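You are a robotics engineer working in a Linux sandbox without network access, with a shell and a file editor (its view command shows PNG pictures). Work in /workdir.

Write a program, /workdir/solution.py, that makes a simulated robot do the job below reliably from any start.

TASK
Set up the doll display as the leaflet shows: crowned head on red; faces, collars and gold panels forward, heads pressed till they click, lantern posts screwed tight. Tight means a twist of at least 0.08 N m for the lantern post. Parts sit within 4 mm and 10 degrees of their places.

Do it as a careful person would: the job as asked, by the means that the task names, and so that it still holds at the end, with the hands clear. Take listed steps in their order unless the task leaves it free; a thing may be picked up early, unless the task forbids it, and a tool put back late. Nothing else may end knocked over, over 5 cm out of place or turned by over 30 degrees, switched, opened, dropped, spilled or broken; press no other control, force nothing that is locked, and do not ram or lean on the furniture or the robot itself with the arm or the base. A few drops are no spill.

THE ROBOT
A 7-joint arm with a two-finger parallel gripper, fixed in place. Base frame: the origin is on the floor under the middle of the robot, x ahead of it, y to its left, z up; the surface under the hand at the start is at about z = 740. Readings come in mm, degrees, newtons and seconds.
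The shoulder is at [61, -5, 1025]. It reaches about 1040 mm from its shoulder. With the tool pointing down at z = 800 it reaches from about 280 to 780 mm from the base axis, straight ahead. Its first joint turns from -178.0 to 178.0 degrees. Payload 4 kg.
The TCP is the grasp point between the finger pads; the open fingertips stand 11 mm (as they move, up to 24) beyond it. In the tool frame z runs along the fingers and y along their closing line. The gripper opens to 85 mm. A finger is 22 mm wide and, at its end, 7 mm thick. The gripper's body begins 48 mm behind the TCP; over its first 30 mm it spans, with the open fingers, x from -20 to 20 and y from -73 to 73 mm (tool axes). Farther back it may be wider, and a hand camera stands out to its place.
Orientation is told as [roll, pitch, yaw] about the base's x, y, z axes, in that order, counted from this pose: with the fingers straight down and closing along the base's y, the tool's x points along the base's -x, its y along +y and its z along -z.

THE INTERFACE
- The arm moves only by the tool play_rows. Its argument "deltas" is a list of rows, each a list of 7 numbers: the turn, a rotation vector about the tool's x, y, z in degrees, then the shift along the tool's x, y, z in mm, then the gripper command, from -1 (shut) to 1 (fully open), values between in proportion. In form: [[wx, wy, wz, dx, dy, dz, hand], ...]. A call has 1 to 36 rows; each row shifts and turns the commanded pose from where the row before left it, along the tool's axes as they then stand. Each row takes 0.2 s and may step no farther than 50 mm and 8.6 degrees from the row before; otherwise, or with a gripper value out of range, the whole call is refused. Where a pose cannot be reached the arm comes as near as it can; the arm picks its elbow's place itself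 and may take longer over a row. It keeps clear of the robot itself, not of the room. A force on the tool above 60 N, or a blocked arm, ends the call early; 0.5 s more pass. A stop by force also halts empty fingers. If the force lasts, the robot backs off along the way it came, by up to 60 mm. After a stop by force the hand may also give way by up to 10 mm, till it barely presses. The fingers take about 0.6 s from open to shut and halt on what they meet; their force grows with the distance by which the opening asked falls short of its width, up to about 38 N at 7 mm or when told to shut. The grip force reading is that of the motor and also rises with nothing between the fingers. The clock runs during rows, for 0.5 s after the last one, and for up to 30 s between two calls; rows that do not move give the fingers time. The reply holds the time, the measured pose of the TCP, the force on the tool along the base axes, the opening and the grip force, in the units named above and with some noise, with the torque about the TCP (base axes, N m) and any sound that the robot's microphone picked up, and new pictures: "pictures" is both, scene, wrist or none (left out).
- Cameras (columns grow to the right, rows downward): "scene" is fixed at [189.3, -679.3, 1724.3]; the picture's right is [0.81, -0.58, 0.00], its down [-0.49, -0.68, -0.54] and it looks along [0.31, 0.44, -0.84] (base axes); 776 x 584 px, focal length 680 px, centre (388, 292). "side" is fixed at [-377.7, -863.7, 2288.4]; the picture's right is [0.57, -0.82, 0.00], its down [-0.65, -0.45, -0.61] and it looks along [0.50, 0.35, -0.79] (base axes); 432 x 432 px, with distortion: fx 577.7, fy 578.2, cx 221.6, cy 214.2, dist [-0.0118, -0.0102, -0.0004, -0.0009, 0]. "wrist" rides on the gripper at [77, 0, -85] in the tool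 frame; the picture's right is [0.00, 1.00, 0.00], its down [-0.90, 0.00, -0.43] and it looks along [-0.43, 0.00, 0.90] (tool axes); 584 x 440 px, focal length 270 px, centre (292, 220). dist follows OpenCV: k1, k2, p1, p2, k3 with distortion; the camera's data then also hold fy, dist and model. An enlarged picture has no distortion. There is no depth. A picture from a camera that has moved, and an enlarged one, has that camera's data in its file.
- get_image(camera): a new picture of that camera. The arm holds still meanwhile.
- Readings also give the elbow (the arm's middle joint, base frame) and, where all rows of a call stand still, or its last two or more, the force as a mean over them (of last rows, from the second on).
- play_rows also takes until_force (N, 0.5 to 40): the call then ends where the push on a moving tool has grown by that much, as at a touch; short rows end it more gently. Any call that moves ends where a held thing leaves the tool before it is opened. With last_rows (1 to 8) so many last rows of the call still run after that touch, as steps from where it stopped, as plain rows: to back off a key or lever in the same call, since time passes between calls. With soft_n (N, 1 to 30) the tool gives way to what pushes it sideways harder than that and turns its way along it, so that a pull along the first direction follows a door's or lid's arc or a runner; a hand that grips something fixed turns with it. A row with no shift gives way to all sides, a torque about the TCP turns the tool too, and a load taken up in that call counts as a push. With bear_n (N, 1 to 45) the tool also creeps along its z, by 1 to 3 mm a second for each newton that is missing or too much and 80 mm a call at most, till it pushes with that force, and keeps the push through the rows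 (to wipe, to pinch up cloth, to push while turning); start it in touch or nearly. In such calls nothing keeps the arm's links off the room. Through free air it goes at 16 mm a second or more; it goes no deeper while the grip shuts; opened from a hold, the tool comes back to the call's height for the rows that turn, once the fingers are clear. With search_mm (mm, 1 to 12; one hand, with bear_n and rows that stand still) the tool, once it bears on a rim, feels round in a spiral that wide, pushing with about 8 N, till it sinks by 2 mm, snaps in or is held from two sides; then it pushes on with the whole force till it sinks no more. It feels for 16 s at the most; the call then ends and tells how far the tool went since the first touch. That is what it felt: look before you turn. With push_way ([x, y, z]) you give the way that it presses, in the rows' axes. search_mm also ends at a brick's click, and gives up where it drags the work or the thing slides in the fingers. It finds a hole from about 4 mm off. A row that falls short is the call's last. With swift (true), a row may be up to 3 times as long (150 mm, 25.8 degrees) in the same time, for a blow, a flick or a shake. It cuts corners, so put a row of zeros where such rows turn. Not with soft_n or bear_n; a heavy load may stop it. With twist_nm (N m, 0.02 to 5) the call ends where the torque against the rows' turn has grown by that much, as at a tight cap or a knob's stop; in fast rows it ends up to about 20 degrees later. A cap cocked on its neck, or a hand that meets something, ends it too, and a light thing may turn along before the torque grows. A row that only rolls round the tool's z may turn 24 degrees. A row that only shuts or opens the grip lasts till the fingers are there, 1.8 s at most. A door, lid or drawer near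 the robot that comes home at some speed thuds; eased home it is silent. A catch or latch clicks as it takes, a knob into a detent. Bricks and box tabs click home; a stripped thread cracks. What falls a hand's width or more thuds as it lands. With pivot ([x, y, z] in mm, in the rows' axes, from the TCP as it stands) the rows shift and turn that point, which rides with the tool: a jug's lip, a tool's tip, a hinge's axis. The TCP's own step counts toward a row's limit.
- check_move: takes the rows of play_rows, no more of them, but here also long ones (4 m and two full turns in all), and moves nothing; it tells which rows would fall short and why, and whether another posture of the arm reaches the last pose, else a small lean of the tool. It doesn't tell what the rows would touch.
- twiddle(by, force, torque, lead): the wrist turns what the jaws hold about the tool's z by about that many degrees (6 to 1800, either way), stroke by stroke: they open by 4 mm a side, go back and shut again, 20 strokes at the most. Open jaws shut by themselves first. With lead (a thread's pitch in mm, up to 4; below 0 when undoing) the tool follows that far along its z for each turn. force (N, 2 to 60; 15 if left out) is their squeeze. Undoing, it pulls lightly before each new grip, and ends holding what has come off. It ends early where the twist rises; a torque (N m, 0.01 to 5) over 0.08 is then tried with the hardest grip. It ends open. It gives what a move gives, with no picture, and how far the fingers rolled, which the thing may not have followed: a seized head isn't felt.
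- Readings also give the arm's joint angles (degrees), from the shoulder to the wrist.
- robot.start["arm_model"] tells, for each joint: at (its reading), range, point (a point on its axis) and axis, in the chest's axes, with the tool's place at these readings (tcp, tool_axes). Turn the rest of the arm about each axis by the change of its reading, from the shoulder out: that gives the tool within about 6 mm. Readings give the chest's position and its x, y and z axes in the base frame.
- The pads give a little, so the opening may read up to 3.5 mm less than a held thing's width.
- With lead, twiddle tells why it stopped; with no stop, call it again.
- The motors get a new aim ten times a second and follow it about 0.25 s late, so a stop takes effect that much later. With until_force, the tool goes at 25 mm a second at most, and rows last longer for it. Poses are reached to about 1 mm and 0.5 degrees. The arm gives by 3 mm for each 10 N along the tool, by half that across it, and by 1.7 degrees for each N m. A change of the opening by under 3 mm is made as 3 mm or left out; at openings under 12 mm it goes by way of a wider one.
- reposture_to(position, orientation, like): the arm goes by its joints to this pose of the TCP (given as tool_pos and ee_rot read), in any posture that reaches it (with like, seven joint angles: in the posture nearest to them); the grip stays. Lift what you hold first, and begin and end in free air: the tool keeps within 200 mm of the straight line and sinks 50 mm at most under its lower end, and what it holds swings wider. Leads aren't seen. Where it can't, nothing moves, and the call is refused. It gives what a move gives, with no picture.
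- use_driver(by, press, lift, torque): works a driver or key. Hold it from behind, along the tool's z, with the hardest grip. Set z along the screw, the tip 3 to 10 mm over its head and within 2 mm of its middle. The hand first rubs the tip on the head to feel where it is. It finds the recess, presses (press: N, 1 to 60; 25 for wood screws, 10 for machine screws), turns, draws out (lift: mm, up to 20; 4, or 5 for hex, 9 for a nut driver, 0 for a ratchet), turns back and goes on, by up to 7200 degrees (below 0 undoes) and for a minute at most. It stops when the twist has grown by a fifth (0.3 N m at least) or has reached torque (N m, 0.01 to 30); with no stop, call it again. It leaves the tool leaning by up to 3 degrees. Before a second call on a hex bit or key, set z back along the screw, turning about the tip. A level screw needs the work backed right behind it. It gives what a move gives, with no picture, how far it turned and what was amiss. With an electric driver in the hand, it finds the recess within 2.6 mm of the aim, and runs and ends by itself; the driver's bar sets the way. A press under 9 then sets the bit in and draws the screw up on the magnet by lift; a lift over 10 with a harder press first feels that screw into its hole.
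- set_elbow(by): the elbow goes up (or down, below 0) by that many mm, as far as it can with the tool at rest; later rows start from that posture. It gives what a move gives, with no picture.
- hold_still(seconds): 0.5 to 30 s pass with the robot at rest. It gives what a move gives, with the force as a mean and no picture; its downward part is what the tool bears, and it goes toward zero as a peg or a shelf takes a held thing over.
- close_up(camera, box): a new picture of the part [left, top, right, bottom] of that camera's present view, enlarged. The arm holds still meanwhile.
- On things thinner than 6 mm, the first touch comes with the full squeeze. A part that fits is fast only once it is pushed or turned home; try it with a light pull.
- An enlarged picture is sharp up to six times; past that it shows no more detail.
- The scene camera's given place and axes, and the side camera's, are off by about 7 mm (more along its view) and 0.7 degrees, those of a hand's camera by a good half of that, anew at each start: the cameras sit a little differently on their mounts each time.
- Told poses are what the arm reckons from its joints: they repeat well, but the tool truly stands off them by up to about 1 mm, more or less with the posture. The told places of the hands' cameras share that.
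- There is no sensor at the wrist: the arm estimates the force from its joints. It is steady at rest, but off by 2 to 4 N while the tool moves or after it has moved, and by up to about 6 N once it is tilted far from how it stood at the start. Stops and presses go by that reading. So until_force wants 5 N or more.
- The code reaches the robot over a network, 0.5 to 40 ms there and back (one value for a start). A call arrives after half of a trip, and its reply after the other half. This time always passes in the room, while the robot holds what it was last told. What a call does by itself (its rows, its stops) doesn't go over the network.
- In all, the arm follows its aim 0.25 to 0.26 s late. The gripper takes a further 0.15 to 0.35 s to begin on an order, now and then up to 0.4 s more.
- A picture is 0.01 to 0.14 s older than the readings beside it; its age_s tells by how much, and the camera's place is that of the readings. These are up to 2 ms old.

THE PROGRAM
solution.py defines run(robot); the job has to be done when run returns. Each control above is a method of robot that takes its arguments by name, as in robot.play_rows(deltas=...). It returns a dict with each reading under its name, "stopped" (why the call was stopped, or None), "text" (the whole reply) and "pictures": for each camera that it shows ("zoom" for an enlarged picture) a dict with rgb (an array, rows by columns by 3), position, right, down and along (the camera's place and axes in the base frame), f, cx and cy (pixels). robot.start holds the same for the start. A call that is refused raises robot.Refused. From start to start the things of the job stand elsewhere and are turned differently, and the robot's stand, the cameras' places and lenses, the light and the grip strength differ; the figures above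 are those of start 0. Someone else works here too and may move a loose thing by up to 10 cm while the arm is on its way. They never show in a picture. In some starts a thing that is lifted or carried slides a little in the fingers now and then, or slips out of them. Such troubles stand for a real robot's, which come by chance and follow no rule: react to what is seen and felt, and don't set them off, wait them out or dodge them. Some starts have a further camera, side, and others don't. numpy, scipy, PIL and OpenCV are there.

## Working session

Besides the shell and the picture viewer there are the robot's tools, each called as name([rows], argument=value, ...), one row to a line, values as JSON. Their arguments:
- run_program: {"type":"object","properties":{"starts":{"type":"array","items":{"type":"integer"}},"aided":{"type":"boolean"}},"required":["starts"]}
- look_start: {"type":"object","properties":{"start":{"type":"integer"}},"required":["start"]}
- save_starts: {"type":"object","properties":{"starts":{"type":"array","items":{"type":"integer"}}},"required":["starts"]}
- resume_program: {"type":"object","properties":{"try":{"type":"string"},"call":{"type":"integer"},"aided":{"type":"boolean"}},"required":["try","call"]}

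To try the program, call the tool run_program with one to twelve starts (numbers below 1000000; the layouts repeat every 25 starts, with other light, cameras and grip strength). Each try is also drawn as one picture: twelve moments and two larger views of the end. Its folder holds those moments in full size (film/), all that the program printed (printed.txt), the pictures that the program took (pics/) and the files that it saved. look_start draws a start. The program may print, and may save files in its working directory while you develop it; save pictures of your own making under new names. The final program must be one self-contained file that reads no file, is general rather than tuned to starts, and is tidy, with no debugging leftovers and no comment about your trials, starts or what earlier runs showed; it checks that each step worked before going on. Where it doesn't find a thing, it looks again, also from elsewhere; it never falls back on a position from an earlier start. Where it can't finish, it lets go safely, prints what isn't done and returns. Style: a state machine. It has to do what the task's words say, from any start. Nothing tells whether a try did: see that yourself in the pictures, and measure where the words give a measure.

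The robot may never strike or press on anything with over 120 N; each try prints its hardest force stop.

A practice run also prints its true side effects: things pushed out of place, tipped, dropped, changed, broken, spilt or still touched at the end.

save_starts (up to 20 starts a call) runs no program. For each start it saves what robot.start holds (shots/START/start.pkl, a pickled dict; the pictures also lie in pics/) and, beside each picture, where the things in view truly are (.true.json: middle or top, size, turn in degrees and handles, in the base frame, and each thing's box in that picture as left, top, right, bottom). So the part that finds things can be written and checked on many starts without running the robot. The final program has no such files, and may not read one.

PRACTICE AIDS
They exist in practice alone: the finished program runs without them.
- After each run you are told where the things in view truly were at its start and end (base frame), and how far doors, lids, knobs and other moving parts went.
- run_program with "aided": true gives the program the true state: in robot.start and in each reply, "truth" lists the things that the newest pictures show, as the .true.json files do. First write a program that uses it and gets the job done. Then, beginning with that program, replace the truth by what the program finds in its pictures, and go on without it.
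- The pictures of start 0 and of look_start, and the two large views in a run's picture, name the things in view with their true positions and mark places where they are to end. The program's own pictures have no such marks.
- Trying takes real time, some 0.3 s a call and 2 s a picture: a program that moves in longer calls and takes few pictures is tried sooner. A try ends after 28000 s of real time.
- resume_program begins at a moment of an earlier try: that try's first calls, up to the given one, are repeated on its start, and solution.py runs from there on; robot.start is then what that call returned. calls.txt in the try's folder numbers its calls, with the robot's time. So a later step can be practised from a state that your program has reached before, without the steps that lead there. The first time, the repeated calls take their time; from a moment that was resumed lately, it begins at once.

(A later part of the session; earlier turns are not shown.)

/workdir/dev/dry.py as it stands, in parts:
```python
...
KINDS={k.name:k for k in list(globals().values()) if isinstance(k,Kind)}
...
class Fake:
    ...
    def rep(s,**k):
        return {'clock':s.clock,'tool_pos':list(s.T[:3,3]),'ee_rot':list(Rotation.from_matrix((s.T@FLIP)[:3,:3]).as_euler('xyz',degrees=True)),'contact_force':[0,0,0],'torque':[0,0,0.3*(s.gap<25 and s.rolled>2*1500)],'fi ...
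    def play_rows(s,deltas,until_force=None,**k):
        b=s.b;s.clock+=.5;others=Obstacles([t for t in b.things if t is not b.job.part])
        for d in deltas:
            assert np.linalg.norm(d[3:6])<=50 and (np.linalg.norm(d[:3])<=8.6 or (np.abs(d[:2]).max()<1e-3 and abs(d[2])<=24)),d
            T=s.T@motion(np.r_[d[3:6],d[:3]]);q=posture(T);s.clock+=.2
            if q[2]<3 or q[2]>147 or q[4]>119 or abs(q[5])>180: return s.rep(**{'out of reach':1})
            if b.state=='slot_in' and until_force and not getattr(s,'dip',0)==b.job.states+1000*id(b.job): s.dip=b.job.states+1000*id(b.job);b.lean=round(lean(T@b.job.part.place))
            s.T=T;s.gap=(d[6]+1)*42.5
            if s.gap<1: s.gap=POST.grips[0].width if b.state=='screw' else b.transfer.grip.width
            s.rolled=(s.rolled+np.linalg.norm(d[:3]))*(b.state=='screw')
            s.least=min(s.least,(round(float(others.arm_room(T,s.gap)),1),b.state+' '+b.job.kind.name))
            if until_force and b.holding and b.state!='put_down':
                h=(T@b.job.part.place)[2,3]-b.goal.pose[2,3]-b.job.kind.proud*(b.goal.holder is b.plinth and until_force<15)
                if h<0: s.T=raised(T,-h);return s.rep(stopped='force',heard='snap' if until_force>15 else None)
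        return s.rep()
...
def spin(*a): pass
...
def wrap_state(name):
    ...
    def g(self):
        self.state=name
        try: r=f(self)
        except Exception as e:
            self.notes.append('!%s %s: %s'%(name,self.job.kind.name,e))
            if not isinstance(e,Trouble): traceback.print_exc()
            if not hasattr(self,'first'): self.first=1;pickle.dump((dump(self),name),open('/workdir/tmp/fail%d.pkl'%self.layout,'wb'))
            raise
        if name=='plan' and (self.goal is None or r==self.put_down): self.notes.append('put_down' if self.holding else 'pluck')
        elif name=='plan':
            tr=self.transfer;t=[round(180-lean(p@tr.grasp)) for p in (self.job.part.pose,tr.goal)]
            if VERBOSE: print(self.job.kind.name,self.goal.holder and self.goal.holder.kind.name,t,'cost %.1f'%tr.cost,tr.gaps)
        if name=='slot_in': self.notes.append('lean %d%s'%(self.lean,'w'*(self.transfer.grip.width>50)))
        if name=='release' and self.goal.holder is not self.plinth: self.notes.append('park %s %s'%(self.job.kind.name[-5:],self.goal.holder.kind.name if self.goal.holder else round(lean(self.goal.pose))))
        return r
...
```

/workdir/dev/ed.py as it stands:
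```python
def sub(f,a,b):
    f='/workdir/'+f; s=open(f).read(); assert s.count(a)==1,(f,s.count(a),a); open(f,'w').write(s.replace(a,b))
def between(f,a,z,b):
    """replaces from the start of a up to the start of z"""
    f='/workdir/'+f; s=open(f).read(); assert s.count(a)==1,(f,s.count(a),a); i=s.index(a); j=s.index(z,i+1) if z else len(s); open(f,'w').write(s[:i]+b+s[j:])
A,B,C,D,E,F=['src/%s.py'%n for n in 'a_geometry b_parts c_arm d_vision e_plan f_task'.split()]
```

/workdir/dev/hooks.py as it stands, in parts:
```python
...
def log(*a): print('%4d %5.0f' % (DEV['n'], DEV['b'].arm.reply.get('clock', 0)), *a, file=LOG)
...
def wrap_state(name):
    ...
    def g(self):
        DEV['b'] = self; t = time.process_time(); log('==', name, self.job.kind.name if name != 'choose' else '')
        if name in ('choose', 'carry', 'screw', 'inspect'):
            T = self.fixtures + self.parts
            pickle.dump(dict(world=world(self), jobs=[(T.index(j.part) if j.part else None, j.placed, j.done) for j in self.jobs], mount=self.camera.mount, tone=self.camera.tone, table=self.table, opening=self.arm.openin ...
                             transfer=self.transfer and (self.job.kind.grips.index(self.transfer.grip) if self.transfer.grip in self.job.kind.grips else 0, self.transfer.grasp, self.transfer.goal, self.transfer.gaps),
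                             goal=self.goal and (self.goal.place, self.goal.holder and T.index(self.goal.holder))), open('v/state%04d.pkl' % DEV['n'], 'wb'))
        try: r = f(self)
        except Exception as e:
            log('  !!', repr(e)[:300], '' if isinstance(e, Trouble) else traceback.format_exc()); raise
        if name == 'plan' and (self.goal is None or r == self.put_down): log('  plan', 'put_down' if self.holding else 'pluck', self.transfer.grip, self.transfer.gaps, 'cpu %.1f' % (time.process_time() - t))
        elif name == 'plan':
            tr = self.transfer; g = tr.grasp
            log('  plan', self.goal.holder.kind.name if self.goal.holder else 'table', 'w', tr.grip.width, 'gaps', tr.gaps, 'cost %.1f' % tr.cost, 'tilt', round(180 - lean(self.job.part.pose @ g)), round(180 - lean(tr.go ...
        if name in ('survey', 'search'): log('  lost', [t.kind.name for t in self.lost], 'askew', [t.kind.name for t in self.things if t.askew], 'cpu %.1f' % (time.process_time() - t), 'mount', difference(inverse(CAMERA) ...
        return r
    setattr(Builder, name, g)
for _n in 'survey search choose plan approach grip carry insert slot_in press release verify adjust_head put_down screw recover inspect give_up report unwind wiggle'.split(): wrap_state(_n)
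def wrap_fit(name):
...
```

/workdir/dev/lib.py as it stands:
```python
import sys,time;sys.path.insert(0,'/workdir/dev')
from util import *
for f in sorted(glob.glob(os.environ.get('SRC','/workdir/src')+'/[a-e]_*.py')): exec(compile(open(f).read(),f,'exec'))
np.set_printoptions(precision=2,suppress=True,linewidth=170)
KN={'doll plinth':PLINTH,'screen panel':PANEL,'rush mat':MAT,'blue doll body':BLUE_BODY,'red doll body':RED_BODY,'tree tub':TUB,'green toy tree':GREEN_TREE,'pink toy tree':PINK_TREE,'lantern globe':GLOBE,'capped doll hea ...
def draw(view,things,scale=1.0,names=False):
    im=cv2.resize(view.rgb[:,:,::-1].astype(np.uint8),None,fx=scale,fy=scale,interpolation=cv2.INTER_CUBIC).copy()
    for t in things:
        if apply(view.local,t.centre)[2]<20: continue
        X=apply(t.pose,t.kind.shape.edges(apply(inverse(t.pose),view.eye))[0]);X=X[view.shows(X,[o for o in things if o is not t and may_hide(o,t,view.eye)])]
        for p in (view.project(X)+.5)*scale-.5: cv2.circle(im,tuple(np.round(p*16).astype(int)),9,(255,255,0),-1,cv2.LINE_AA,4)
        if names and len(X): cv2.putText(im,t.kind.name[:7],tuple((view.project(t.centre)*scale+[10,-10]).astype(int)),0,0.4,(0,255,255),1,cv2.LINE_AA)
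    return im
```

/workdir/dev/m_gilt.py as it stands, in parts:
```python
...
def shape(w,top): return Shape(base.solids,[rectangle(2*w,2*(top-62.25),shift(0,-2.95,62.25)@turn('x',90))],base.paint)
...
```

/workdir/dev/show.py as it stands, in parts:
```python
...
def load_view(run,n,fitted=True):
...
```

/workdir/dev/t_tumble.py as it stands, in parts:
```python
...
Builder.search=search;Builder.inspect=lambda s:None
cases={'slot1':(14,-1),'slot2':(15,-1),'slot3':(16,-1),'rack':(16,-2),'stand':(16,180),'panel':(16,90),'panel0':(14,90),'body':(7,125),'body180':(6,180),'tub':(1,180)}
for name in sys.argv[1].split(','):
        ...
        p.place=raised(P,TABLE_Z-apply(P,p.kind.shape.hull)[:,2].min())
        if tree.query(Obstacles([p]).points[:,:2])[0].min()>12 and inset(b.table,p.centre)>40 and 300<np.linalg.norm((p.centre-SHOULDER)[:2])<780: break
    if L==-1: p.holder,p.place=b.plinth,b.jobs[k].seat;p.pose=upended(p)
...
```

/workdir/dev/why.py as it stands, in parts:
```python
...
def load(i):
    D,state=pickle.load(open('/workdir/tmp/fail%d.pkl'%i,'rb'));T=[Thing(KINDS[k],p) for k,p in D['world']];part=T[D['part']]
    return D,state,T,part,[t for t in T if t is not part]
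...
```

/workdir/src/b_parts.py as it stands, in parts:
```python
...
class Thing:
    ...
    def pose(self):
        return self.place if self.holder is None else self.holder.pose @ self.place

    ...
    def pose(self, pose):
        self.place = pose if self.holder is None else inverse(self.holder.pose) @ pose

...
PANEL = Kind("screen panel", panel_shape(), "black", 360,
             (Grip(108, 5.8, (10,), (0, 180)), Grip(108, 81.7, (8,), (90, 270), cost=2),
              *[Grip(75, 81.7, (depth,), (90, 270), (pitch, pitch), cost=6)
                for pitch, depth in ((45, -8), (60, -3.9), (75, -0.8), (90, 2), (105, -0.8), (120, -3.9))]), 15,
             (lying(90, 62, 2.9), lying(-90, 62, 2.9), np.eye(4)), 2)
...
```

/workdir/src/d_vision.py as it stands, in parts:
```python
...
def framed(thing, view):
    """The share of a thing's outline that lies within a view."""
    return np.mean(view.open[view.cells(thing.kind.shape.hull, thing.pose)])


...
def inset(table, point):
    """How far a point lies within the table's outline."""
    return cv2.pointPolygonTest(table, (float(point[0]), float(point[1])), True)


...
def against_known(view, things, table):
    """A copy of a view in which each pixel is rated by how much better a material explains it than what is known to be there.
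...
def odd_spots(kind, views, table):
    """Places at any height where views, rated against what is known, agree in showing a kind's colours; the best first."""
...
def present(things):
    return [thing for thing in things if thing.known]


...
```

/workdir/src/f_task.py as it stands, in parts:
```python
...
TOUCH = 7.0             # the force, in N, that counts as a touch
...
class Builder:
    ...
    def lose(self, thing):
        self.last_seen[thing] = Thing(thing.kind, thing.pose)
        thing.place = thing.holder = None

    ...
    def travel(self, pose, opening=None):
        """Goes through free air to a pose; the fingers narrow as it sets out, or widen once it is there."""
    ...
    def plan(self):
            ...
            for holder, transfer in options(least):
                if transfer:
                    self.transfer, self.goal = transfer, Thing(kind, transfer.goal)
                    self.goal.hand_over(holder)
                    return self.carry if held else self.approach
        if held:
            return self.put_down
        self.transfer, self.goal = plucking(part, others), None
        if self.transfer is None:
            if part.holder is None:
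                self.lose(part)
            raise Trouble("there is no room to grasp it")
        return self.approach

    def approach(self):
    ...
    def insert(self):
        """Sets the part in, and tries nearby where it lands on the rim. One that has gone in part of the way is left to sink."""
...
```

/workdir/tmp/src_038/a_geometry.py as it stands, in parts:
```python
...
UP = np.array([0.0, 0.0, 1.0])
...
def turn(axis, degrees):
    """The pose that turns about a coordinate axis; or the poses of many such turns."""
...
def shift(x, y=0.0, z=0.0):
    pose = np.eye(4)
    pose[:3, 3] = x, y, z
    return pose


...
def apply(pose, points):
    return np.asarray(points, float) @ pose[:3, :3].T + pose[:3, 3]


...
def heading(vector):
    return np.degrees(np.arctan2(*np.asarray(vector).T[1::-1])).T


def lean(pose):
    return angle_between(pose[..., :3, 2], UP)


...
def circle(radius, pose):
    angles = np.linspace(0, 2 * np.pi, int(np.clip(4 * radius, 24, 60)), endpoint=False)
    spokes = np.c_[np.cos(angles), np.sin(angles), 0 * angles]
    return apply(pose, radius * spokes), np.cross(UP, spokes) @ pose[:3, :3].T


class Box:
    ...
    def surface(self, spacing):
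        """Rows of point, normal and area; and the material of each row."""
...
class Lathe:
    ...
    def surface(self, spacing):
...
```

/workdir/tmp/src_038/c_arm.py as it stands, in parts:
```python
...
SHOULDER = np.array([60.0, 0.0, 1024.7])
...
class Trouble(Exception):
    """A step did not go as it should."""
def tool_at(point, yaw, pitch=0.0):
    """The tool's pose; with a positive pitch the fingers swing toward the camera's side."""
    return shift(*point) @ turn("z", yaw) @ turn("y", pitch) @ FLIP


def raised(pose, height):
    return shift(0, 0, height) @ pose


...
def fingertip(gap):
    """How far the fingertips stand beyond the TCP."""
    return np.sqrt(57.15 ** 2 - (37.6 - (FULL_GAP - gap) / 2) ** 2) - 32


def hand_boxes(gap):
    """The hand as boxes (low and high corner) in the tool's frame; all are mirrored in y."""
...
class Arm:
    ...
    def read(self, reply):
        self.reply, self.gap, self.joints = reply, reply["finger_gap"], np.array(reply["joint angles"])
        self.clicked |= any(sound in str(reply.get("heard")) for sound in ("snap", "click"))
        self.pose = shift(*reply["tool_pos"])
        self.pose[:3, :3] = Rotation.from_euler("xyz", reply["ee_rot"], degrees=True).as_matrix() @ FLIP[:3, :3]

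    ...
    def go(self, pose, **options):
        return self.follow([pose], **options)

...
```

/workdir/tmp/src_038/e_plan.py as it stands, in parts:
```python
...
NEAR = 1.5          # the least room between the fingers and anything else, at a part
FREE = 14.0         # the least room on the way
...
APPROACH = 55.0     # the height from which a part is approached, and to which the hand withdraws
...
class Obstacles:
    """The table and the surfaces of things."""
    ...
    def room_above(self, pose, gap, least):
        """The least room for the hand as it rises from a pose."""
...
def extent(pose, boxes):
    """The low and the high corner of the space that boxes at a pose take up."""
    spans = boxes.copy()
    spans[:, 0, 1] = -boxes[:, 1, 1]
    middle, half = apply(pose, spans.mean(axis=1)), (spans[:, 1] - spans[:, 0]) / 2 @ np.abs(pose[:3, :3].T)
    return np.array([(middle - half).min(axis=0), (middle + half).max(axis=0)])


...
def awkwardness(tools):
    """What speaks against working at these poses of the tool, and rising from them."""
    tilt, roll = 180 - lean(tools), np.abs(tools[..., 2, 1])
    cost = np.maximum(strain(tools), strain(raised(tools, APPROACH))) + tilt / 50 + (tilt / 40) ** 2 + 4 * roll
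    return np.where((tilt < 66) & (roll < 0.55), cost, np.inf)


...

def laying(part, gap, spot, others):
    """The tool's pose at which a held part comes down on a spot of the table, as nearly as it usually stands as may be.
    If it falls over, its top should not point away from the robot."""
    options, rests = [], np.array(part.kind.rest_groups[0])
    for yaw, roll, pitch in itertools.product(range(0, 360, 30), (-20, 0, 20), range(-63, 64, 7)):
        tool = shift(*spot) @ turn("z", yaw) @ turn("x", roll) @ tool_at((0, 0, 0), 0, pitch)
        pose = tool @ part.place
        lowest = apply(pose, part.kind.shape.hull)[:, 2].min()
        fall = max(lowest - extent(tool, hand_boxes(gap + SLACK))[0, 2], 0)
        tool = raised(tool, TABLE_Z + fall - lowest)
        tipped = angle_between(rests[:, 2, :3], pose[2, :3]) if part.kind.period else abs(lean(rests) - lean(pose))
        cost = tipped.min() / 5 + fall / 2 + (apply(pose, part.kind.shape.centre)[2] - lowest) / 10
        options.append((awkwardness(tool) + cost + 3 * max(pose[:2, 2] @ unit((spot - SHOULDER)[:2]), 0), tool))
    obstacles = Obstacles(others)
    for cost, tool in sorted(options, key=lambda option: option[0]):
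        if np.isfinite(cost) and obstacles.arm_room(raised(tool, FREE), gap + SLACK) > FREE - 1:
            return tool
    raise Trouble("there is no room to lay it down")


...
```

```bash
cd /workdir; sed -n 470,720p runs/038_start238/log.txt | grep -v "set_e\|== choose" | cut -c1-170 | head -210
```

```text
 571   907 == grip screen panel
 574   909     play_ 9.0  F [0.9, 2.3, 2.0] Tz -0.14 gap 27.5 q3 -18.9   
 575   911     play_   F [1.3, 1.8, 1.9] Tz -0.28 gap 6.1 q3 -19.0   
 576   913 == carry screen panel
 579   922   best_fit plinth q=0.75 view [579] moved [0.4 0.4 0.  0.  0.  0.1]
 579   922 == slot_in screen panel
 580   922     play_ 14.0 [  3.7  -0.   34.5   0.1 -15.2  -0.1] F [-0.8, 1.1, -0.6] Tz -0.18 gap 6.1 q3 17.6   
 582   925     play_ 7.0 [  3.7   0.3  19.6  -0.1 -14.6  -0. ] F [-1.2, 2.1, 1.3] Tz 0.06 gap 6.1 q3 17.2   
 584   930     play_ 7.0 [-1.6  0.1  1.6 -0.   0.   0.1] F [0.9, 0.4, 2.8] Tz -0.1 gap 6.1 q3 8.6   stopped in row 6: the force on the tool changed by
 584   932 == release screen panel
 585   932     play_   F [0.9, 0.2, 2.4] Tz -0.1 gap 27.9 q3 8.6   
 586   935 == verify screen panel
 588   942     play_   F [1.6, 2.9, -0.5] Tz -0.34 gap 85.3 q3 21.9   
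 589   944   best_fit plinth q=0.66 view [589] moved [-0.2  0.   0.   0.  -0.  -0.3]
 590   944   best_fit screen panel q=0.2 view [590] moved [-7.1 11.4 13.1  9.7  6.8 -0.2]
 593   954   best_fit plinth q=0.61 view [593] moved [-0.  -0.2  0.   0.  -0.   0.1]
 594   954   best_fit screen panel q=0.22 view [594] moved [-6.1 11.9 13.1  9.5  7.  -0.5]
 594   954   !! Trouble('it does not sit in its place') 
 594   954 == recover screen panel
 594   954 == search screen panel
 609   971   found screen panel [752.8 -88.4 762.5] lean 174 askew [603, 606, 609]
 609   971   pinpoint screen panel q=0.78 view [603, 606, 609] moved [-0.1  0.2 -0.  -0.2 -0.1  0. ]
 609   971   lost [] askew ['screen panel'] cpu 6.2 mount [-1.4  1.3 -4.8  0.3 -0.2  0.2]
 609   971 == plan screen panel
 609   971   plan pluck Grip(height=np.float64(17.507812499999773), width=np.float64(81.69999999999997), depths=(np.float64(5.0),), yaws=(), pitches=(0, 135), cants=(0,),
 609   971 == approach screen panel
 614   986   fit screen panel q=0.0 view [614] moved [0. 0. 0. 0. 0. 0.]
 614   986 == search screen panel
 629  1006   found screen panel [726.9 -50.6 802.2] lean 0  [623, 626, 629]
 629  1006   pinpoint screen panel q=0.47 view [623, 626, 629] moved [-0.2 -0.1 -0.   0.  -0.   1.5]
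 629  1006   lost [] askew [] cpu 5.9 mount [-1.4  1.3 -4.8  0.3 -0.2  0.2]
 629  1006 == plan screen panel
 629  1006   plan pluck Grip(height=np.float64(25.289062500000107), width=np.float64(81.69999999999997), depths=(np.float64(9.0),), yaws=(), pitches=(0, 135), cants=(0,),
 629  1006 == approach screen panel
 631  1014   best_fit screen panel q=0.13 view [631] moved [-3.7 16.8  0.  -0.   0.  51.1]
 632  1014   pinpoint screen panel q=0.21 view [632] moved [ 0.2  0.6 -0.  -0.   0.   1.3]
 632  1014   pinpoint screen panel q=0.0 view [632] moved [ 0.  0.  0. -0.  0.  0.]
 632  1014   pinpoint screen panel q=0.25 view [632] moved [ 0.2  0.7 -0.  -0.   0.   1.1]
 632  1014 == search screen panel
 648  1033   found screen panel [ 769.4 -125.4  802.2] lean 0  [642, 645, 648]
 648  1033   pinpoint screen panel q=0.73 view [642, 645, 648] moved [-0. -0. -0. -0.  0.  0.]
 648  1033   lost [] askew [] cpu 6.3 mount [-1.4  1.3 -4.8  0.3 -0.2  0.2]
 648  1033 == plan screen panel
 648  1033   plan pluck Grip(height=np.float64(66.14062500000003), width=np.float64(81.79258501166609), depths=(np.float64(9.0),), yaws=(), pitches=(0, 135), cants=(0,), 
 648  1033 == approach screen panel
 652  1048   best_fit screen panel q=0.0 view [652] moved [0. 0. 0. 0. 0. 0.]
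 653  1048   pinpoint screen panel q=0.0 view [653] moved [-0.   0.1  0.  -0.  -0.   0.3]
 653  1048   pinpoint screen panel q=0.0 view [653] moved [-0.1  0.   0.  -0.  -0.   0.1]
 653  1048   pinpoint screen panel q=0.0 view [653] moved [-0.   0.   0.  -0.  -0.   0.1]
 653  1048 == search screen panel
 668  1068   found screen panel [ 762.5 -198.6  758.2] lean 93 askew [662, 665, 668]
 668  1068   pinpoint screen panel q=0.88 view [662, 665, 668] moved [ 0.3  0.1 -0.4 -0.1 -0.6 -0.4]
 668  1068   lost [] askew ['screen panel'] cpu 6.1 mount [-1.4  1.3 -4.8  0.3 -0.2  0.2]
 668  1068 == plan screen panel
 668  1068   plan pluck Grip(height=np.float64(60.30468749999995), width=np.float64(5.800000000000013), depths=(np.float64(9.0),), yaws=(), pitches=(0, 135), cants=(0,), 
 668  1068 == approach screen panel
 672  1077   fit screen panel q=0.0 view [672] moved [-0.  0.  0.  0.  0.  0.]
 672  1077 == search screen panel
 674  1081     play_   F [1.1, 3.2, 0.5] Tz -0.28 gap 84.8 q3 -5.2   
 688  1096   found screen panel [ 774.2 -260.5  802.2] lean 0  [682, 685, 688]
 688  1096   pinpoint screen panel q=0.73 view [682, 685, 688] moved [-0.4 -0.2  0.  -0.   0.   0.9]
 688  1096   lost [] askew [] cpu 6.6 mount [-1.4  1.3 -4.8  0.3 -0.2  0.2]
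 688  1096 == plan screen panel
 688  1096   plan table w 81.7 gaps (85.0, 85.0) cost 15.4 tilt 60 30 cpu 0.2
 688  1096 == approach screen panel
 692  1112   best_fit screen panel q=0.0 view [692] moved [0. 0. 0. 0. 0. 0.]
 693  1112   pinpoint screen panel q=0.0 view [693] moved [-0.7 -0.5 -0.   0.  -0.   1.7]
 693  1112   pinpoint screen panel q=0.0 view [693] moved [-0.5 -0.4 -0.   0.  -0.  -1.1]
 693  1112   pinpoint screen panel q=0.07 view [693] moved [-0.  -0.1  0.   0.  -0.   0. ]
 693  1112 == search screen panel
 710  1135   found screen panel [ 722.6 -161.6  756.5] lean 128 askew [704, 707, 710]
 710  1135   pinpoint screen panel q=0.88 view [704, 707, 710] moved [-0.2  0.3 -0.5  0.4  0.1 -0.1]
 710  1135   lost [] askew ['screen panel'] cpu 6.9 mount [-1.4  1.3 -4.8  0.3 -0.2  0.2]
 710  1135 == plan screen panel
 710  1135   plan pluck Grip(height=np.float64(87.53906249999999), width=np.float64(5.799999999999919), depths=(np.float64(9.0),), yaws=(), pitches=(0, 135), cants=(0,), 
 710  1135 == approach screen panel
 713  1143   fit screen panel q=0.0 view [713] moved [-0.2  0.   0.  -0.  -0.  -0.4]
 713  1143 == search screen panel
 715  1147     play_   F [1.6, 3.0, -0.8] Tz -0.28 gap 84.8 q3 -18.9   
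 730  1164   found screen panel [ 728.8 -147.6  789.3] lean 153 askew [724, 727, 730]
 730  1164   pinpoint screen panel q=0.81 view [724, 727, 730] moved [-0.  0. -0.  0.  0.  0.]
 730  1164   lost [] askew ['screen panel'] cpu 7.3 mount [-1.4  1.3 -4.8  0.3 -0.2  0.2]
 730  1164 == plan screen panel
 730  1164   plan plinth w 5.8 gaps (27.8, 27.8) cost 5.4 tilt 33 7 cpu 0.0
 730  1164 == approach screen panel
 733  1170   fit screen panel q=0.12 view [733] moved [-0.5 -0.1  0.2 -0.5  0.5 -1.2]
 733  1170 == search screen panel
 735  1174     play_   F [2.6, 2.9, 0.7] Tz -0.23 gap 85.3 q3 -17.8   
 749  1192   found screen panel [686.7  83.8 828. ] lean 121 askew [743, 746, 749]
 749  1192   pinpoint screen panel q=0.73 view [743, 746, 749] moved [ 0.  -0.1  0.1 -0.1  0.  -0. ]
 749  1192   lost [] askew ['screen panel'] cpu 6.6 mount [-1.4  1.3 -4.8  0.3 -0.2  0.2]
 749  1192 == plan screen panel
 749  1192   plan pluck Grip(height=np.float64(52.52343750000003), width=np.float64(5.800000000000047), depths=(np.float64(9.0),), yaws=(), pitches=(0, 135), cants=(0,), 
 749  1192 == approach screen panel
 752  1198   fit screen panel q=0.68 view [752] moved [ 0.9  0.4  0.  -0.2  0.8  0.6]
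 752  1198 == grip screen panel
 754  1199     play_ 9.0  F [1.6, -0.5, 2.0] Tz -0.13 gap 27.5 q3 9.8   
 755  1201     play_   F [0.4, -0.9, 2.4] Tz -0.19 gap 6.1 q3 9.9   
 756  1204 == plan screen panel
 756  1204   plan put_down Grip(height=np.float64(52.52343750000003), width=np.float64(5.800000000000047), depths=(np.float64(9.0),), yaws=(), pitches=(0, 135), cants=(0,
 756  1204 == put_down screen panel
 758  1211     play_ 7.0  F [0.2, 0.0, 1.9] Tz -0.31 gap 6.1 q3 -0.8   stopped in row 16: the force on the tool changed b
 759  1215     play_   F [-0.2, -0.6, 1.2] Tz -0.22 gap 16.8 q3 -0.6   
 760  1218 == search screen panel
 762  1222     play_   F [1.4, 1.9, 0.6] Tz -0.28 gap 84.8 q3 -12.8   
 776  1238   found screen panel [ 516.3 -439.9  742.8] lean 90  [770, 773, 776]
 776  1238   pinpoint screen panel q=0.74 view [770, 773, 776] moved [ 0.  0. -0. -0.  0.  0.]
 776  1238   lost [] askew [] cpu 8.1 mount [-1.4  1.3 -4.8  0.3 -0.2  0.2]
 776  1238 == plan screen panel
 776  1238   plan rack w 81.7 gaps (85.0, 85.0) cost 15.9 tilt 45 45 cpu 0.1
 776  1238 == approach screen panel
 779  1246   best_fit screen panel q=0.75 view [779] moved [ 0.1 -0.1 -0.6  0.2 -0.1  0.2]
 780  1246   pinpoint screen panel q=0.76 view [780] moved [-0.   0.   0.2 -0.1  0.1 -0. ]
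 780  1246 == grip screen panel
 782  1247     play_ 9.0  F [-0.7, -2.1, 8.1] Tz -0.39 gap 85.3 q3 17.4   
 783  1249     play_   F [0.8, -2.2, 18.1] Tz -0.5 gap 0.0 q3 17.9   
 784  1251     play_   F [-0.2, -2.4, 0.3] Tz -0.48 gap 85.3 q3 18.1   
 785  1254   !! Trouble('the fingers did not close on it as they should') 
 785  1254 == recover screen panel
 785  1254 == search screen panel
 792  1264   found screen panel [ 479.7 -465.7  742.4] lean 90  [788, 790, 792]
 801  1275   found screen panel [ 479.6 -465.7  742.5] lean 90  [795, 798, 801]
 801  1275   pinpoint screen panel q=0.74 view [795, 798, 801] moved [ 0.  0. -0. -0.  0. -0.]
 801  1275   lost [] askew [] cpu 5.8 mount [-1.4  1.3 -4.8  0.3 -0.2  0.2]
 801  1275 == plan screen panel
 801  1275   plan rack w 81.7 gaps (85.0, 85.0) cost 15.1 tilt 45 45 cpu 0.1
 801  1275 == approach screen panel
 804  1282   best_fit screen panel q=0.75 view [804] moved [-0.1 -0.3  0.6 -0.4  0.2  0.1]
 805  1282   pinpoint screen panel q=0.76 view [805] moved [-0.   0.1  0.1 -0.1  0.  -0. ]
 805  1282 == grip screen panel
 807  1284     play_ 9.0  F [0.8, -1.8, 0.7] Tz -0.37 gap 85.3 q3 21.8   
 808  1285     play_   F [1.2, -1.4, 1.0] Tz -0.53 gap 81.9 q3 22.0   
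 809  1288 == carry screen panel
 810  1288     play_   F [0.4, -2.6, 0.2] Tz -0.42 gap 0.0 q3 20.6   stopped in row 4: the held thing left the tool; th
 810  1290   !! Trouble('it slipped out of the fingers') 
 810  1290 == recover screen panel
 811  1290     play_   F [0.4, -2.7, 0.4] Tz -0.43 gap 10.7 q3 20.6   
 811  1291 == search screen panel
 813  1295     play_   F [1.3, 3.7, 1.0] Tz -0.57 gap 84.8 q3 -30.1   
 818  1300   found screen panel [ 504.8 -430.4  742.4] lean 90  [814, 816, 818]
 828  1314   found screen panel [ 504.8 -430.6  743. ] lean 90  [822, 825, 828]
 828  1314   pinpoint screen panel q=0.75 view [822, 825, 828] moved [ 0.  0.  0.  0. -0.  0.]
 828  1314   lost [] askew [] cpu 7.2 mount [-1.4  1.3 -4.8  0.3 -0.2  0.2]
 828  1314 == plan screen panel
 828  1314   plan rack w 81.7 gaps (85.0, 85.0) cost 14.7 tilt 30 60 cpu 0.1
 828  1314 == approach screen panel
 830  1321   best_fit screen panel q=0.9 view [830] moved [-0.4 -0.3 -0.3 -0.2  0.  -0.2]
 831  1321   pinpoint screen panel q=0.94 view [831] moved [ 0.1 -0.1 -0.  -0.1  0.   0. ]
 831  1321 == grip screen panel
 834  1322     play_ 9.0  F [0.8, -1.7, 2.2] Tz -0.24 gap 84.8 q3 4.3   
 835  1324     play_   F [0.7, -1.7, 2.3] Tz -0.24 gap 81.9 q3 4.3   
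 836  1327 == carry screen panel
 839  1340   best_fit rack q=0.68 view [839] moved [-16.8   3.8  -0.    0.    0.    0.4]
 840  1340   fit_held screen panel q=0.56 view [840] moved [-0.3  0.5  0.1 -0.   0.  -0.3]
 840  1340 == plan screen panel
 840  1340   plan rack w 81.7 gaps (85.0, 85.0) cost 6.6 tilt 60 60 cpu 0.0
 840  1340 == carry screen panel
 840  1340 == unwind screen panel
 844  1345     repos   F [2.1, 2.2, 0.6] Tz -0.37 gap 81.9 q3 37.1 [ 52  11  37  94 -22  30  18]  
 845  1347     repos   F [1.8, 2.5, 0.8] Tz -0.51 gap 81.9 q3 1.6 [25  8  2 92 -3 25  3]  
 848  1359   best_fit rack q=0.05 view [848] moved [ -0.5 -11.9   0.   -0.   -0.   -0.9]
 848  1359 == search screen panel
 848  1359 == unwind screen panel
 852  1364     repos   F [2.0, 2.9, 1.5] Tz -0.63 gap 81.9 q3 -37.5 [  -5   13  -38   90 -112  -15  117]  
 853  1367     repos   F [2.1, 3.0, 0.2] Tz -0.56 gap 81.9 q3 -29.3 [  1  12 -29  90 -81  -2  85]  
 854  1369     repos   F [3.0, 2.9, 2.5] Tz -0.29 gap 81.9 q3 -11.2 [ 16  10 -11  91 -38  12  40]  
 855  1373     repos   F [3.0, 4.4, 1.9] Tz -0.5 gap 81.9 q3 3.7 [28  8  4 92 -2 25  2]  
 861  1381   found rack [641.8 279.8 753. ] lean 0  [857, 859, 861]
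 861  1381   lost [] askew [] cpu 1.4 mount [-1.4  1.3 -4.8  0.3 -0.2  0.2]
 861  1381 == plan screen panel
 861  1381   plan rack w 81.7 gaps (85.0, 85.0) cost 6.5 tilt 30 60 cpu 0.0
 861  1381 == carry screen panel
 864  1392   best_fit rack q=0.07 view [864] moved [ -0.3 -11.6   0.   -0.   -0.   -0.9]
 864  1392 == search screen panel
 864  1392 == unwind screen panel
 868  1396     repos   F [2.4, 2.8, -0.6] Tz -0.59 gap 81.9 q3 37.8 [ 53  11  38  94 -22  29  18]  
 869  1399     repos   F [3.1, 4.0, -1.0] Tz -0.73 gap 81.9 q3 -0.2 [24  8  0 92  0 25  0]  
 875  1407   found rack [641.7 280.  753. ] lean 0  [871, 873, 875]
 875  1407   lost [] askew [] cpu 1.5 mount [-1.4  1.3 -4.8  0.3 -0.2  0.2]
 875  1407 == give_up screen panel
 875  1407 == put_down screen panel
 877  1415     play_ 7.0 [-824.    78.3   12.9   76.4   51.5   54.1] F [0.0, -1.7, 2.4] Tz -0.27 gap 70.3 q3 4.9  HEARD thud stopped in row 5: the held thing left the too
 878  1416     play_   F [-0.2, -1.5, 1.7] Tz -0.31 gap 81.9 q3 5.0   
 880  1420 == report screen panel
 880  1420 end real 1779 cpu 182
```

```bash
cd /workdir; grep -h "lost \[" runs/038_start241/log.txt runs/038_start247/log.txt | cut -c1-120; ls runs/038_start238/v | grep -E "^0(59|60|61|62|73|74)" | tr '\n' ' '; python dev/show.py 038_start238 3 0.9 598 600 602 609 749 590
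```

```text
  34    68   lost ['lantern post'] askew [] cpu 24.4 mount [-2.  -3.1  4.7  0.2  0.1 -0.3]
  67   109   lost [] askew [] cpu 8.2 mount [-2.  -3.1  4.7  0.2  0.1 -0.3]
  34    76   lost ['leaflet'] askew [] cpu 26.0 mount [ 4.2  1.2  3.9  0.3  0.3 -0.1]
  60   110   lost ['leaflet'] askew [] cpu 0.7 mount [ 4.2  1.2  3.9  0.3  0.3 -0.1]
0590.pkl 0593.pkl 0594.pkl 0596.pkl 0598.pkl 0600.pkl 0602.pkl 0603.pkl 0605.pkl 0606.pkl 0608.pkl 0609.pkl 0613.pkl 0614.pkl 0616.pkl 0618.pkl 0620.pkl 0622.pkl 0623.pkl 0625.pkl 0626.pkl 0628.pkl 0629.pkl 0730.pkl 0732.pkl 0733.pkl 0736.pkl 0738.pkl 0740.pkl 0742.pkl 0743.pkl 0745.pkl 0746.pkl 0748.pkl 0749.pkl 
```

View /tmp/s.png

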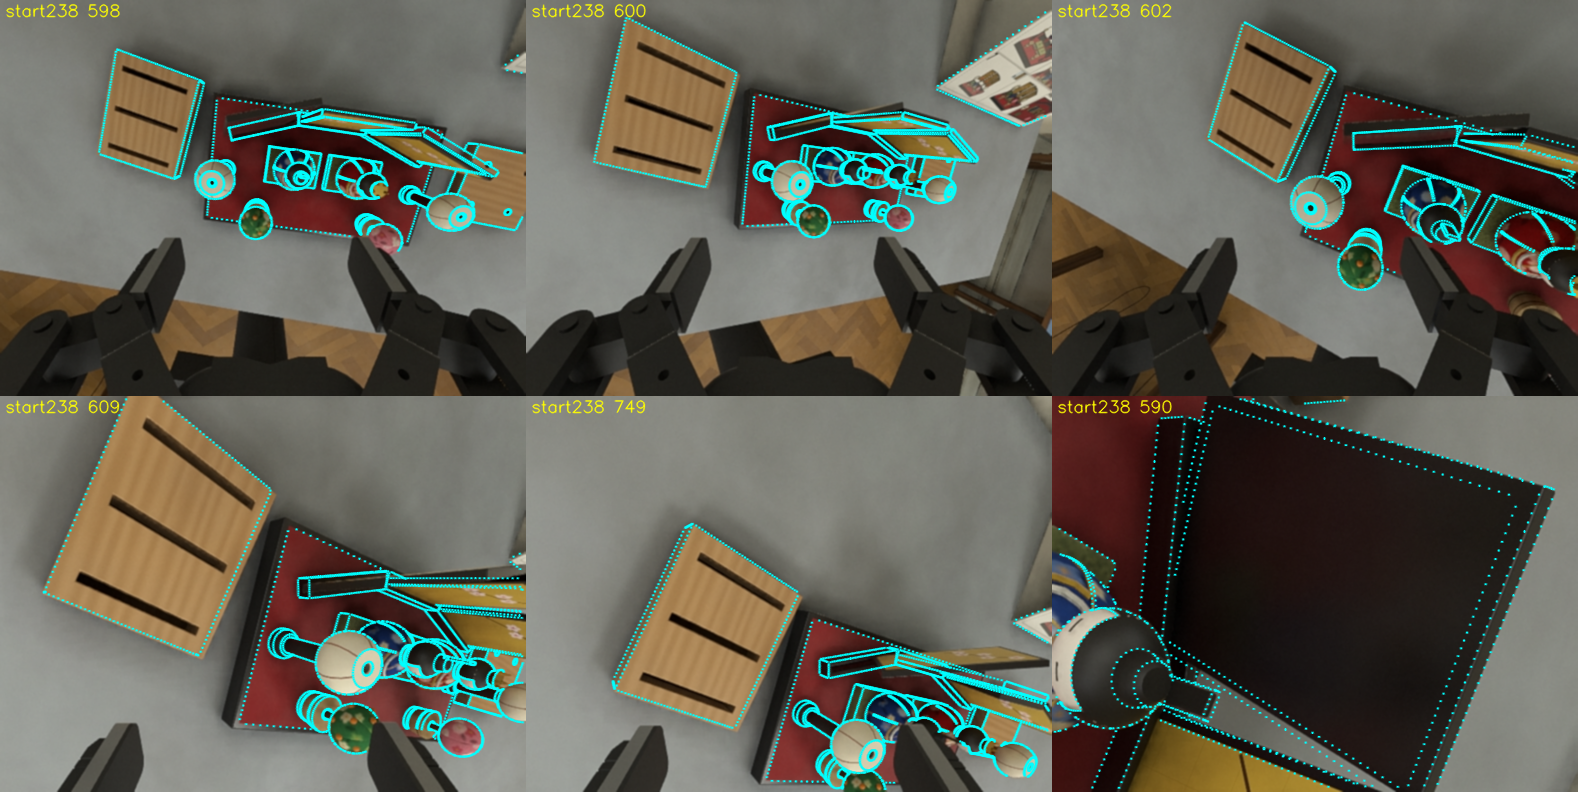

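```bash
cd /workdir/dev; cat > t_spots.py <<'E'
from show import *
run=sys.argv[1];V=[load_view(run,int(n),False) for n in sys.argv[2].split(',')];T=V[-1][1];V=[v for v,_ in V]
table=pickle.load(open('/workdir/runs/%s/v/end.pkl'%run,'rb'))[1]
for t in T:
    if t.place is None: print(t.kind.name,odd_spots(t.kind,[against_known(v,present(T),table) for v in V],table)[:4].round().tolist())
print('plinth',T[0].pose[:3,3],'rack',T[1].pose[:3,3])
E
python t_spots.py 038_start238 598,600,602; python t_odd.py 038_start238:598,600,602 2>&1 | grep -v "^ *File\|Trace"| head
```

```text
screen panel [[644.0, 208.0, 758.0], [708.0, 56.0, 758.0], [840.0, -156.0, 802.0], [832.0, -476.0, 798.0]]
plinth [612.26  33.61 764.  ] rack [642.86 279.4  740.  ]
   screen panel [712.  60. 750.] 1 q 0.44 sh 0.25 [690.  46. 802.] lean 0 ov 0.09
   screen panel [708.  56. 758.] 0 q 0.46 sh 0.44 [709.  53. 743.] lean 76 ov 0.43
038_start238 [('screen panel', False)] cpu 6.8
    cv2.imwrite('/tmp/s.png',tile(ims,6))
                             ~~~~^^^^^^^
    h=max(i.shape[0] for i in ims);w=max(i.shape[1] for i in ims);rows=-(-len(ims)//cols)
ValueError: max() iterable argument is empty
```

```bash
cd /workdir; for d in runs/03[2-7]_start*; do if grep -q "w 81.7" $d/log.txt; then echo "$d: $(grep -E "plan (rack|table|plinth) w 81.7|!!|== (release|give_up)|INJECT drop" $d/log.txt | sed -E 's/^ *[0-9]+ +[0-9]+ +//; s/gaps.*tilt/t/; s/cpu.*//; s/Trouble//; s/screen panel.*//; s/w 81.7//; s/== //; s/the fingers did not close on it as they should/NOCLOSE/;s/there is no room to grasp it/NOROOM/;s/it slipped out of the fingers/SLIP/' | tr '\n' ';' | tr -s ' ' | grep -o "INJECT drop.*\|plan .*" | cut -c1-520)"; fi; done
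```

```text
runs/032_start300: INJECT drop lantern post [ 441.6 -292.4 807.8] in plinth [ 274.8 -103.6 43.8];!! ('SLIP') ;release lantern post;release mat;release mat;release blue body;release red body;!! ('SLIP') ;INJECT drop capped head [566.2 -10.9 900.8] in plinth [-13.7 4.2 136.8];!! ('SLIP') ;!! ('NOROOM') ;!! ('NOROOM') ;!! ('NOROOM') ;!! ('NOROOM') ;!! ('NOROOM') ;!! ('NOROOM') ;!! ('NOROOM') ;release capped head;release capped head;release crowned head;release lantern globe;release lantern globe;release green tree;INJECT drop pink tree 
runs/032_start309: INJECT drop tub [458.8 -2.6 837.9] in plinth [-82.4 -59.8 73.9];!! ('SLIP') ;release tub;release tub;INJECT drop lantern post [ 670.4 -350.5 837.8] in plinth [ 169.3 -379.5 73.8];!! ('SLIP') ;release lantern post;release lantern post;release lantern post;release mat;INJECT drop mat [579.2 88.9 834.2] in plinth [27.2 46.1 70.2];!! ('SLIP') ;release mat;release blue body;release red body;INJECT drop capped head [547. 15.9 875.2] in plinth [ 5.2 -30.3 111.2];!! ('SLIP') ;release capped head;INJECT drop crowned head [ 
runs/032_start323: INJECT drop tub [555. -17.2 838.7] in plinth [ 80.2 -41.1 74.7];!! ('SLIP') ;release tub;release tub;INJECT drop lantern post [438.5 -86.5 835.6] in plinth [ 150.5 -156.6 71.6];!! ('SLIP') ;release lantern post;release lantern post;release lantern post;release lantern post;INJECT drop mat [591.9 166.9 883.2] in plinth [-104.7 -5.7 119.2];!! ('SLIP') ;release mat;INJECT drop mat [567.3 57.6 835.6] in plinth [ 5.3 -29. 71.6];!! ('SLIP') ;release mat;INJECT drop blue body [621.5 261.3 883.6] in plinth [-199.9 22.1 119
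runs/034_start375: INJECT drop ;!! ('SLIP') ;!! ('NOROOM') ;plan table t 30 60 ;release ;plan rack t 41 30 ;release ;release ;
runs/035_start382: plan plinth t 7 7 ;INJECT drop ;!! ('SLIP') ;release ;release ;release ;
runs/035_start390: plan plinth t 23 23 ;INJECT drop ;!! ('SLIP') ;plan plinth t 33 45 ;release ;INJECT drop ;!! ('SLIP') ;plan table t 30 60 ;release ;!! ('it did not go into its place') ;!! ('there is no room to lean it') ;!! ('there is no room to lean it') ;release ;release ;INJECT drop ;!! ('SLIP') ;plan table t 7 15 ;release ;plan table t 45 45 ;release ;plan table t 41 45 ;release ;plan table t 32 60 ;plan table t 31 60 ;release ;release ;
runs/035_start396: INJECT drop ;!! ('SLIP') ;plan plinth t 39 60 ;release ;INJECT drop ;!! ('SLIP') ;plan table t 33 45 ;release ;release ;INJECT drop ;!! ('SLIP') ;plan table t 3 0 ;release ;plan table t 45 45 ;release ;plan table t 45 45 ;release ;plan table t 45 45 ;release ;release ;
runs/036_start207: plan plinth t 7 8 ;plan plinth t 7 8 ;release ;release ;!! ('it did not go into its place') ;!! ('there is no room to lean it') ;!! ('there is no room to lean it') ;release ;!! ('SLIP') ;plan rack t 30 60 ;release ;release ;
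runs/036_start215: plan plinth t 23 22 ;plan plinth t 23 22 ;release ;release ;release ;
runs/036_start223: plan plinth t 15 15 ;release ;release ;release ;
runs/037_start450: INJECT drop ;!! ('SLIP') ;release ;!! ('SLIP') ;INJECT drop ;!! ('SLIP') ;plan table t 22 15 ;!! ('SLIP') ;plan table t 0 0 ;release ;plan table t 30 60 ;release ;release ;!! ('it does not sit in its place') ;plan rack t 45 45 ;release ;!! ('it did not go into its place') ;!! ('there is no room to lean it') ;give_up ;
runs/037_start457: plan plinth t 7 7 ;INJECT drop ;!! ('SLIP') ;!! ('NOROOM') ;!! ('NOROOM') ;!! ('NOROOM') ;!! ('NOROOM') ;!! ('NOROOM') ;!! ('NOROOM') ;!! ('NOROOM') ;!! ('NOROOM') ;!! ('NOROOM') ;give_up ;
runs/037_start465: plan plinth t 22 23 ;plan plinth t 23 42 ;release ;!! ('it does not sit in its place') ;!! ('NOROOM') ;!! ('NOROOM') ;!! ('NOROOM') ;!! ('NOROOM') ;!! ('NOROOM') ;!! ('NOROOM') ;!! ('NOROOM') ;!! ('NOROOM') ;!! ('NOROOM') ;give_up ;
runs/037_start471: INJECT drop ;!! ('SLIP') ;plan table t 3 15 ;release ;plan table t 30 60 ;release ;release ;INJECT drop ;!! ('SLIP') ;plan table t 0 0 ;release ;plan table t 45 45 ;release ;release ;!! ('it does not sit in its place') ;!! ('NOROOM') ;!! ('NOROOM') ;!! ('NOROOM') ;!! ('NOROOM') ;!! ('NOROOM') ;!! ('NOROOM') ;!! ('NOROOM') ;!! ('NOROOM') ;give_up ;
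```

```bash
cd /workdir
cat > /tmp/e.py <<'E'
import sys;sys.path.insert(0,'dev')
from ed import *
sub(E,'''def laying(part, gap, spot, others):''','''def dragging(panel, gap, others, table):
    """For a panel that lies flat: the tool's pose with the fingertips on its face, and a shift to a nearer or roomier place."""
    obstacles, outline, options = Obstacles(others), Obstacles([panel]).points[:, :2], []
    clutter, face = KDTree(obstacles.points[:, :2]), raised(np.eye(4), PANEL.shape.bounds[1, 1]) @ [*panel.centre, 1]
    tools = [turn("z", heading(panel.centre - SHOULDER)) @ tool_at((0, 0, 0), 180, tilt) for tilt in range(0, 61, 10)]
    tools = [shift(*face[:3] - min((apply(tool, (x, 0, fingertip(gap))) for x in (-11, 11)), key=lambda tip: tip[2])) @ tool for tool in tools]
    least = min(clutter.query(outline)[0].min(), FREE) - 1
    for angle, tool in itertools.product(range(0, 360, 15), tools):
        for length in range(0, 201, 20):
            way = apply(turn("z", angle), (length, 0, 0))
            moved, clearance = shift(*way) @ tool, clutter.query(outline + way[:2])[0].min()
            if clearance < least or np.isinf(awkwardness(moved)) or obstacles.room_above(moved, gap, NEAR) < NEAR:
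                break
            worth = min(clearance, 40) + min(inset(table, panel.centre + way), 120) - 5 * awkwardness(tool) - length / 20
            options.append((worth - 0.5 * max(np.linalg.norm((panel.centre + way - SHOULDER)[:2]) - 600, 0), tool, way))
    _, tool, way = max(options, key=lambda option: option[0], default=(0, None, UP * 0))
    if not way.any():
        raise Trouble("there is no room to grasp it or to draw it away")
    return tool, way


def laying(part, gap, spot, others):''')
sub(F,'''        if self.transfer is None:
            if part.holder is None:
                self.lose(part)
            raise Trouble("there is no room to grasp it")
        return self.approach
''','''        if self.transfer:
            return self.approach
        if kind is PANEL and part.holder is None and not part.askew and lean(part.pose) > 45:
            return self.drag
        if part.holder is None:
            self.lose(part)
        raise Trouble("there is no room to grasp it")

    def drag(self):
        """Sets the fingertips on a flat panel that cannot be grasped where it lies, and draws it over the table."""
        arm, panel, gap = self.arm, self.job.part, 30
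        self.job.troubles += 1
        tool, way = dragging(panel, gap, self.others, self.table)
        self.travel(raised(tool, 15), gap)
        if not arm.go(raised(tool, -6), stride=2.5, until_force=TOUCH):
            arm.go(shift(*way) @ arm.aim, stride=10)
            panel.pose = shift(*way) @ panel.pose
        self.lose(panel)
        arm.go(raised(arm.aim, APPROACH), stride=20)
        return self.search
''')
E
python /tmp/e.py
sed -i 's/put_down screw recover inspect give_up/put_down drag screw recover inspect give_up/' dev/hooks.py dev/dry.py
python - <<'E'
s=open('/workdir/dev/hooks.py').read()
s=s.replace("        if name == 'plan' and (self.goal is None or r == self.put_down): log(","        if name == 'plan' and r == self.drag: pass\n        elif name == 'plan' and (self.goal is None or r == self.put_down): log(")
open('/workdir/dev/hooks.py','w').write(s)
s=open('/workdir/dev/dry.py').read()
s=s.replace("        if name=='plan' and (self.goal is None or r==self.put_down):","        if name=='plan' and r==self.drag: self.notes.append('drag')\n        elif name=='plan' and (self.goal is None or r==self.put_down):")
s=s.replace("            if until_force and b.holding and","            if until_force and b.state=='drag' and extent(T,hand_boxes(s.gap))[0,2]<745.5: return s.rep(stopped='force')\n            if until_force and b.holding and")
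open('/workdir/dev/dry.py','w').write(s)
s=open('/workdir/dev/t_tumble.py').read()
s=s.replace("'panel0':(14,90)","'panel0':(14,90),'far':(16,90)").replace("and 300<np.linalg.norm((p.centre-SHOULDER)[:2])<780: break","and (730 if name=='far' else 300)<np.linalg.norm((p.centre-SHOULDER)[:2])<(880 if name=='far' else 780): break")
open('/workdir/dev/t_tumble.py','w').write(s)
E
cd dev; (timeout 500 python t_tumble.py far 0 2 6 8 10 12 14 16 > /tmp/a.txt 2>&1 & timeout 500 python t_tumble.py far 1 3 5 7 9 11 13 15 > /tmp/b.txt 2>&1; wait); cat /tmp/a.txt /tmp/b.txt
```

```text
far 0 ok r 745 cpu 1 least 0.4 | park panel 90; lean 5w; park panel rack; lean 5
far 2 FAIL r 805 cpu 7 least 35.0 | drag x5; !drag screen panel: there is no room to grasp it or to draw it away x5
far 6 ok r 836 cpu 1 least -1.2 | park panel 90; lean 8w; park panel rack; lean 5
far 8 ok r 832 cpu 1 least -0.2 | park panel 90; park panel 0; lean 5
far 10 ok r 770 cpu 1 least 0.6 | park panel 90; lean 5w; park panel rack; lean 5
far 12 ok r 769 cpu 1 least 0.6 | park panel 90; park panel 0; lean 4
far 14 FAIL r 812 cpu 18 least 4.5 | drag x6; (90->90 z2) x2; !drag screen panel: there is no room to grasp it or to draw it away x4
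far 16 ok r 762 cpu 1 least 0.8 | park panel 90; lean 5w; park panel rack; lean 5
far 1 ok r 739 cpu 1 least -0.2 | pluck; park panel 90; lean 8w; park panel rack; lean 5
far 3 ok r 827 cpu 6 least -1.3 | drag; (90->90 z2); park panel 90; park panel 0; lean 5
far 5 ok r 807 cpu 1 least 0.5 | park panel 90; lean 5w; park panel rack; lean 5
far 7 ok r 829 cpu 3 least 0.4 | drag; (90->90 z2); park panel 90; lean 8w; park panel rack; lean 5
far 9 ok r 738 cpu 1 least -0.0 | park panel 90; lean 7w; park panel rack; lean 5
far 11 ok r 745 cpu 1 least -0.9 | park panel 90; lean 5w; park panel rack; lean 5
far 13 ok r 779 cpu 1 least 0.8 | park panel 90; lean 5w; park panel rack; lean 5
far 15 ok r 856 cpu 0 least 0.8 | park panel 0; lean 5
```

```bash
cd /workdir/dev; cat > t_plot.py <<'E'
import sys;sys.argv,args=sys.argv[:1],sys.argv[1:]
from dry import *
ims=[]
for i in args:
    D,name=pickle.load(open('/workdir/tmp/fail%s.pkl'%i,'rb'));im=np.full((600,700,3),255,np.uint8)
    px=lambda p:(np.c_[350-p[:,1]*.5,600-p[:,0]*.5]).astype(int)
    cv2.polylines(im,[px(D['table'][:,0]).astype(np.int32)],True,(0,150,0))
    for k,(n,P) in enumerate(D['world']):
        for u,v in px(apply(P,KINDS[n].shape.surface(4.0)[0])): 
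            if 0<=v<600 and 0<=u<700: im[v,u]=(0,0,255) if k==D['part'] else (90,90,90)
    cv2.circle(im,(350,570),360,(255,0,0));ims.append(im)
cv2.imwrite('/tmp/s.png',np.hstack(ims))
E
python t_plot.py 2 14
```

```text
(no output)
```

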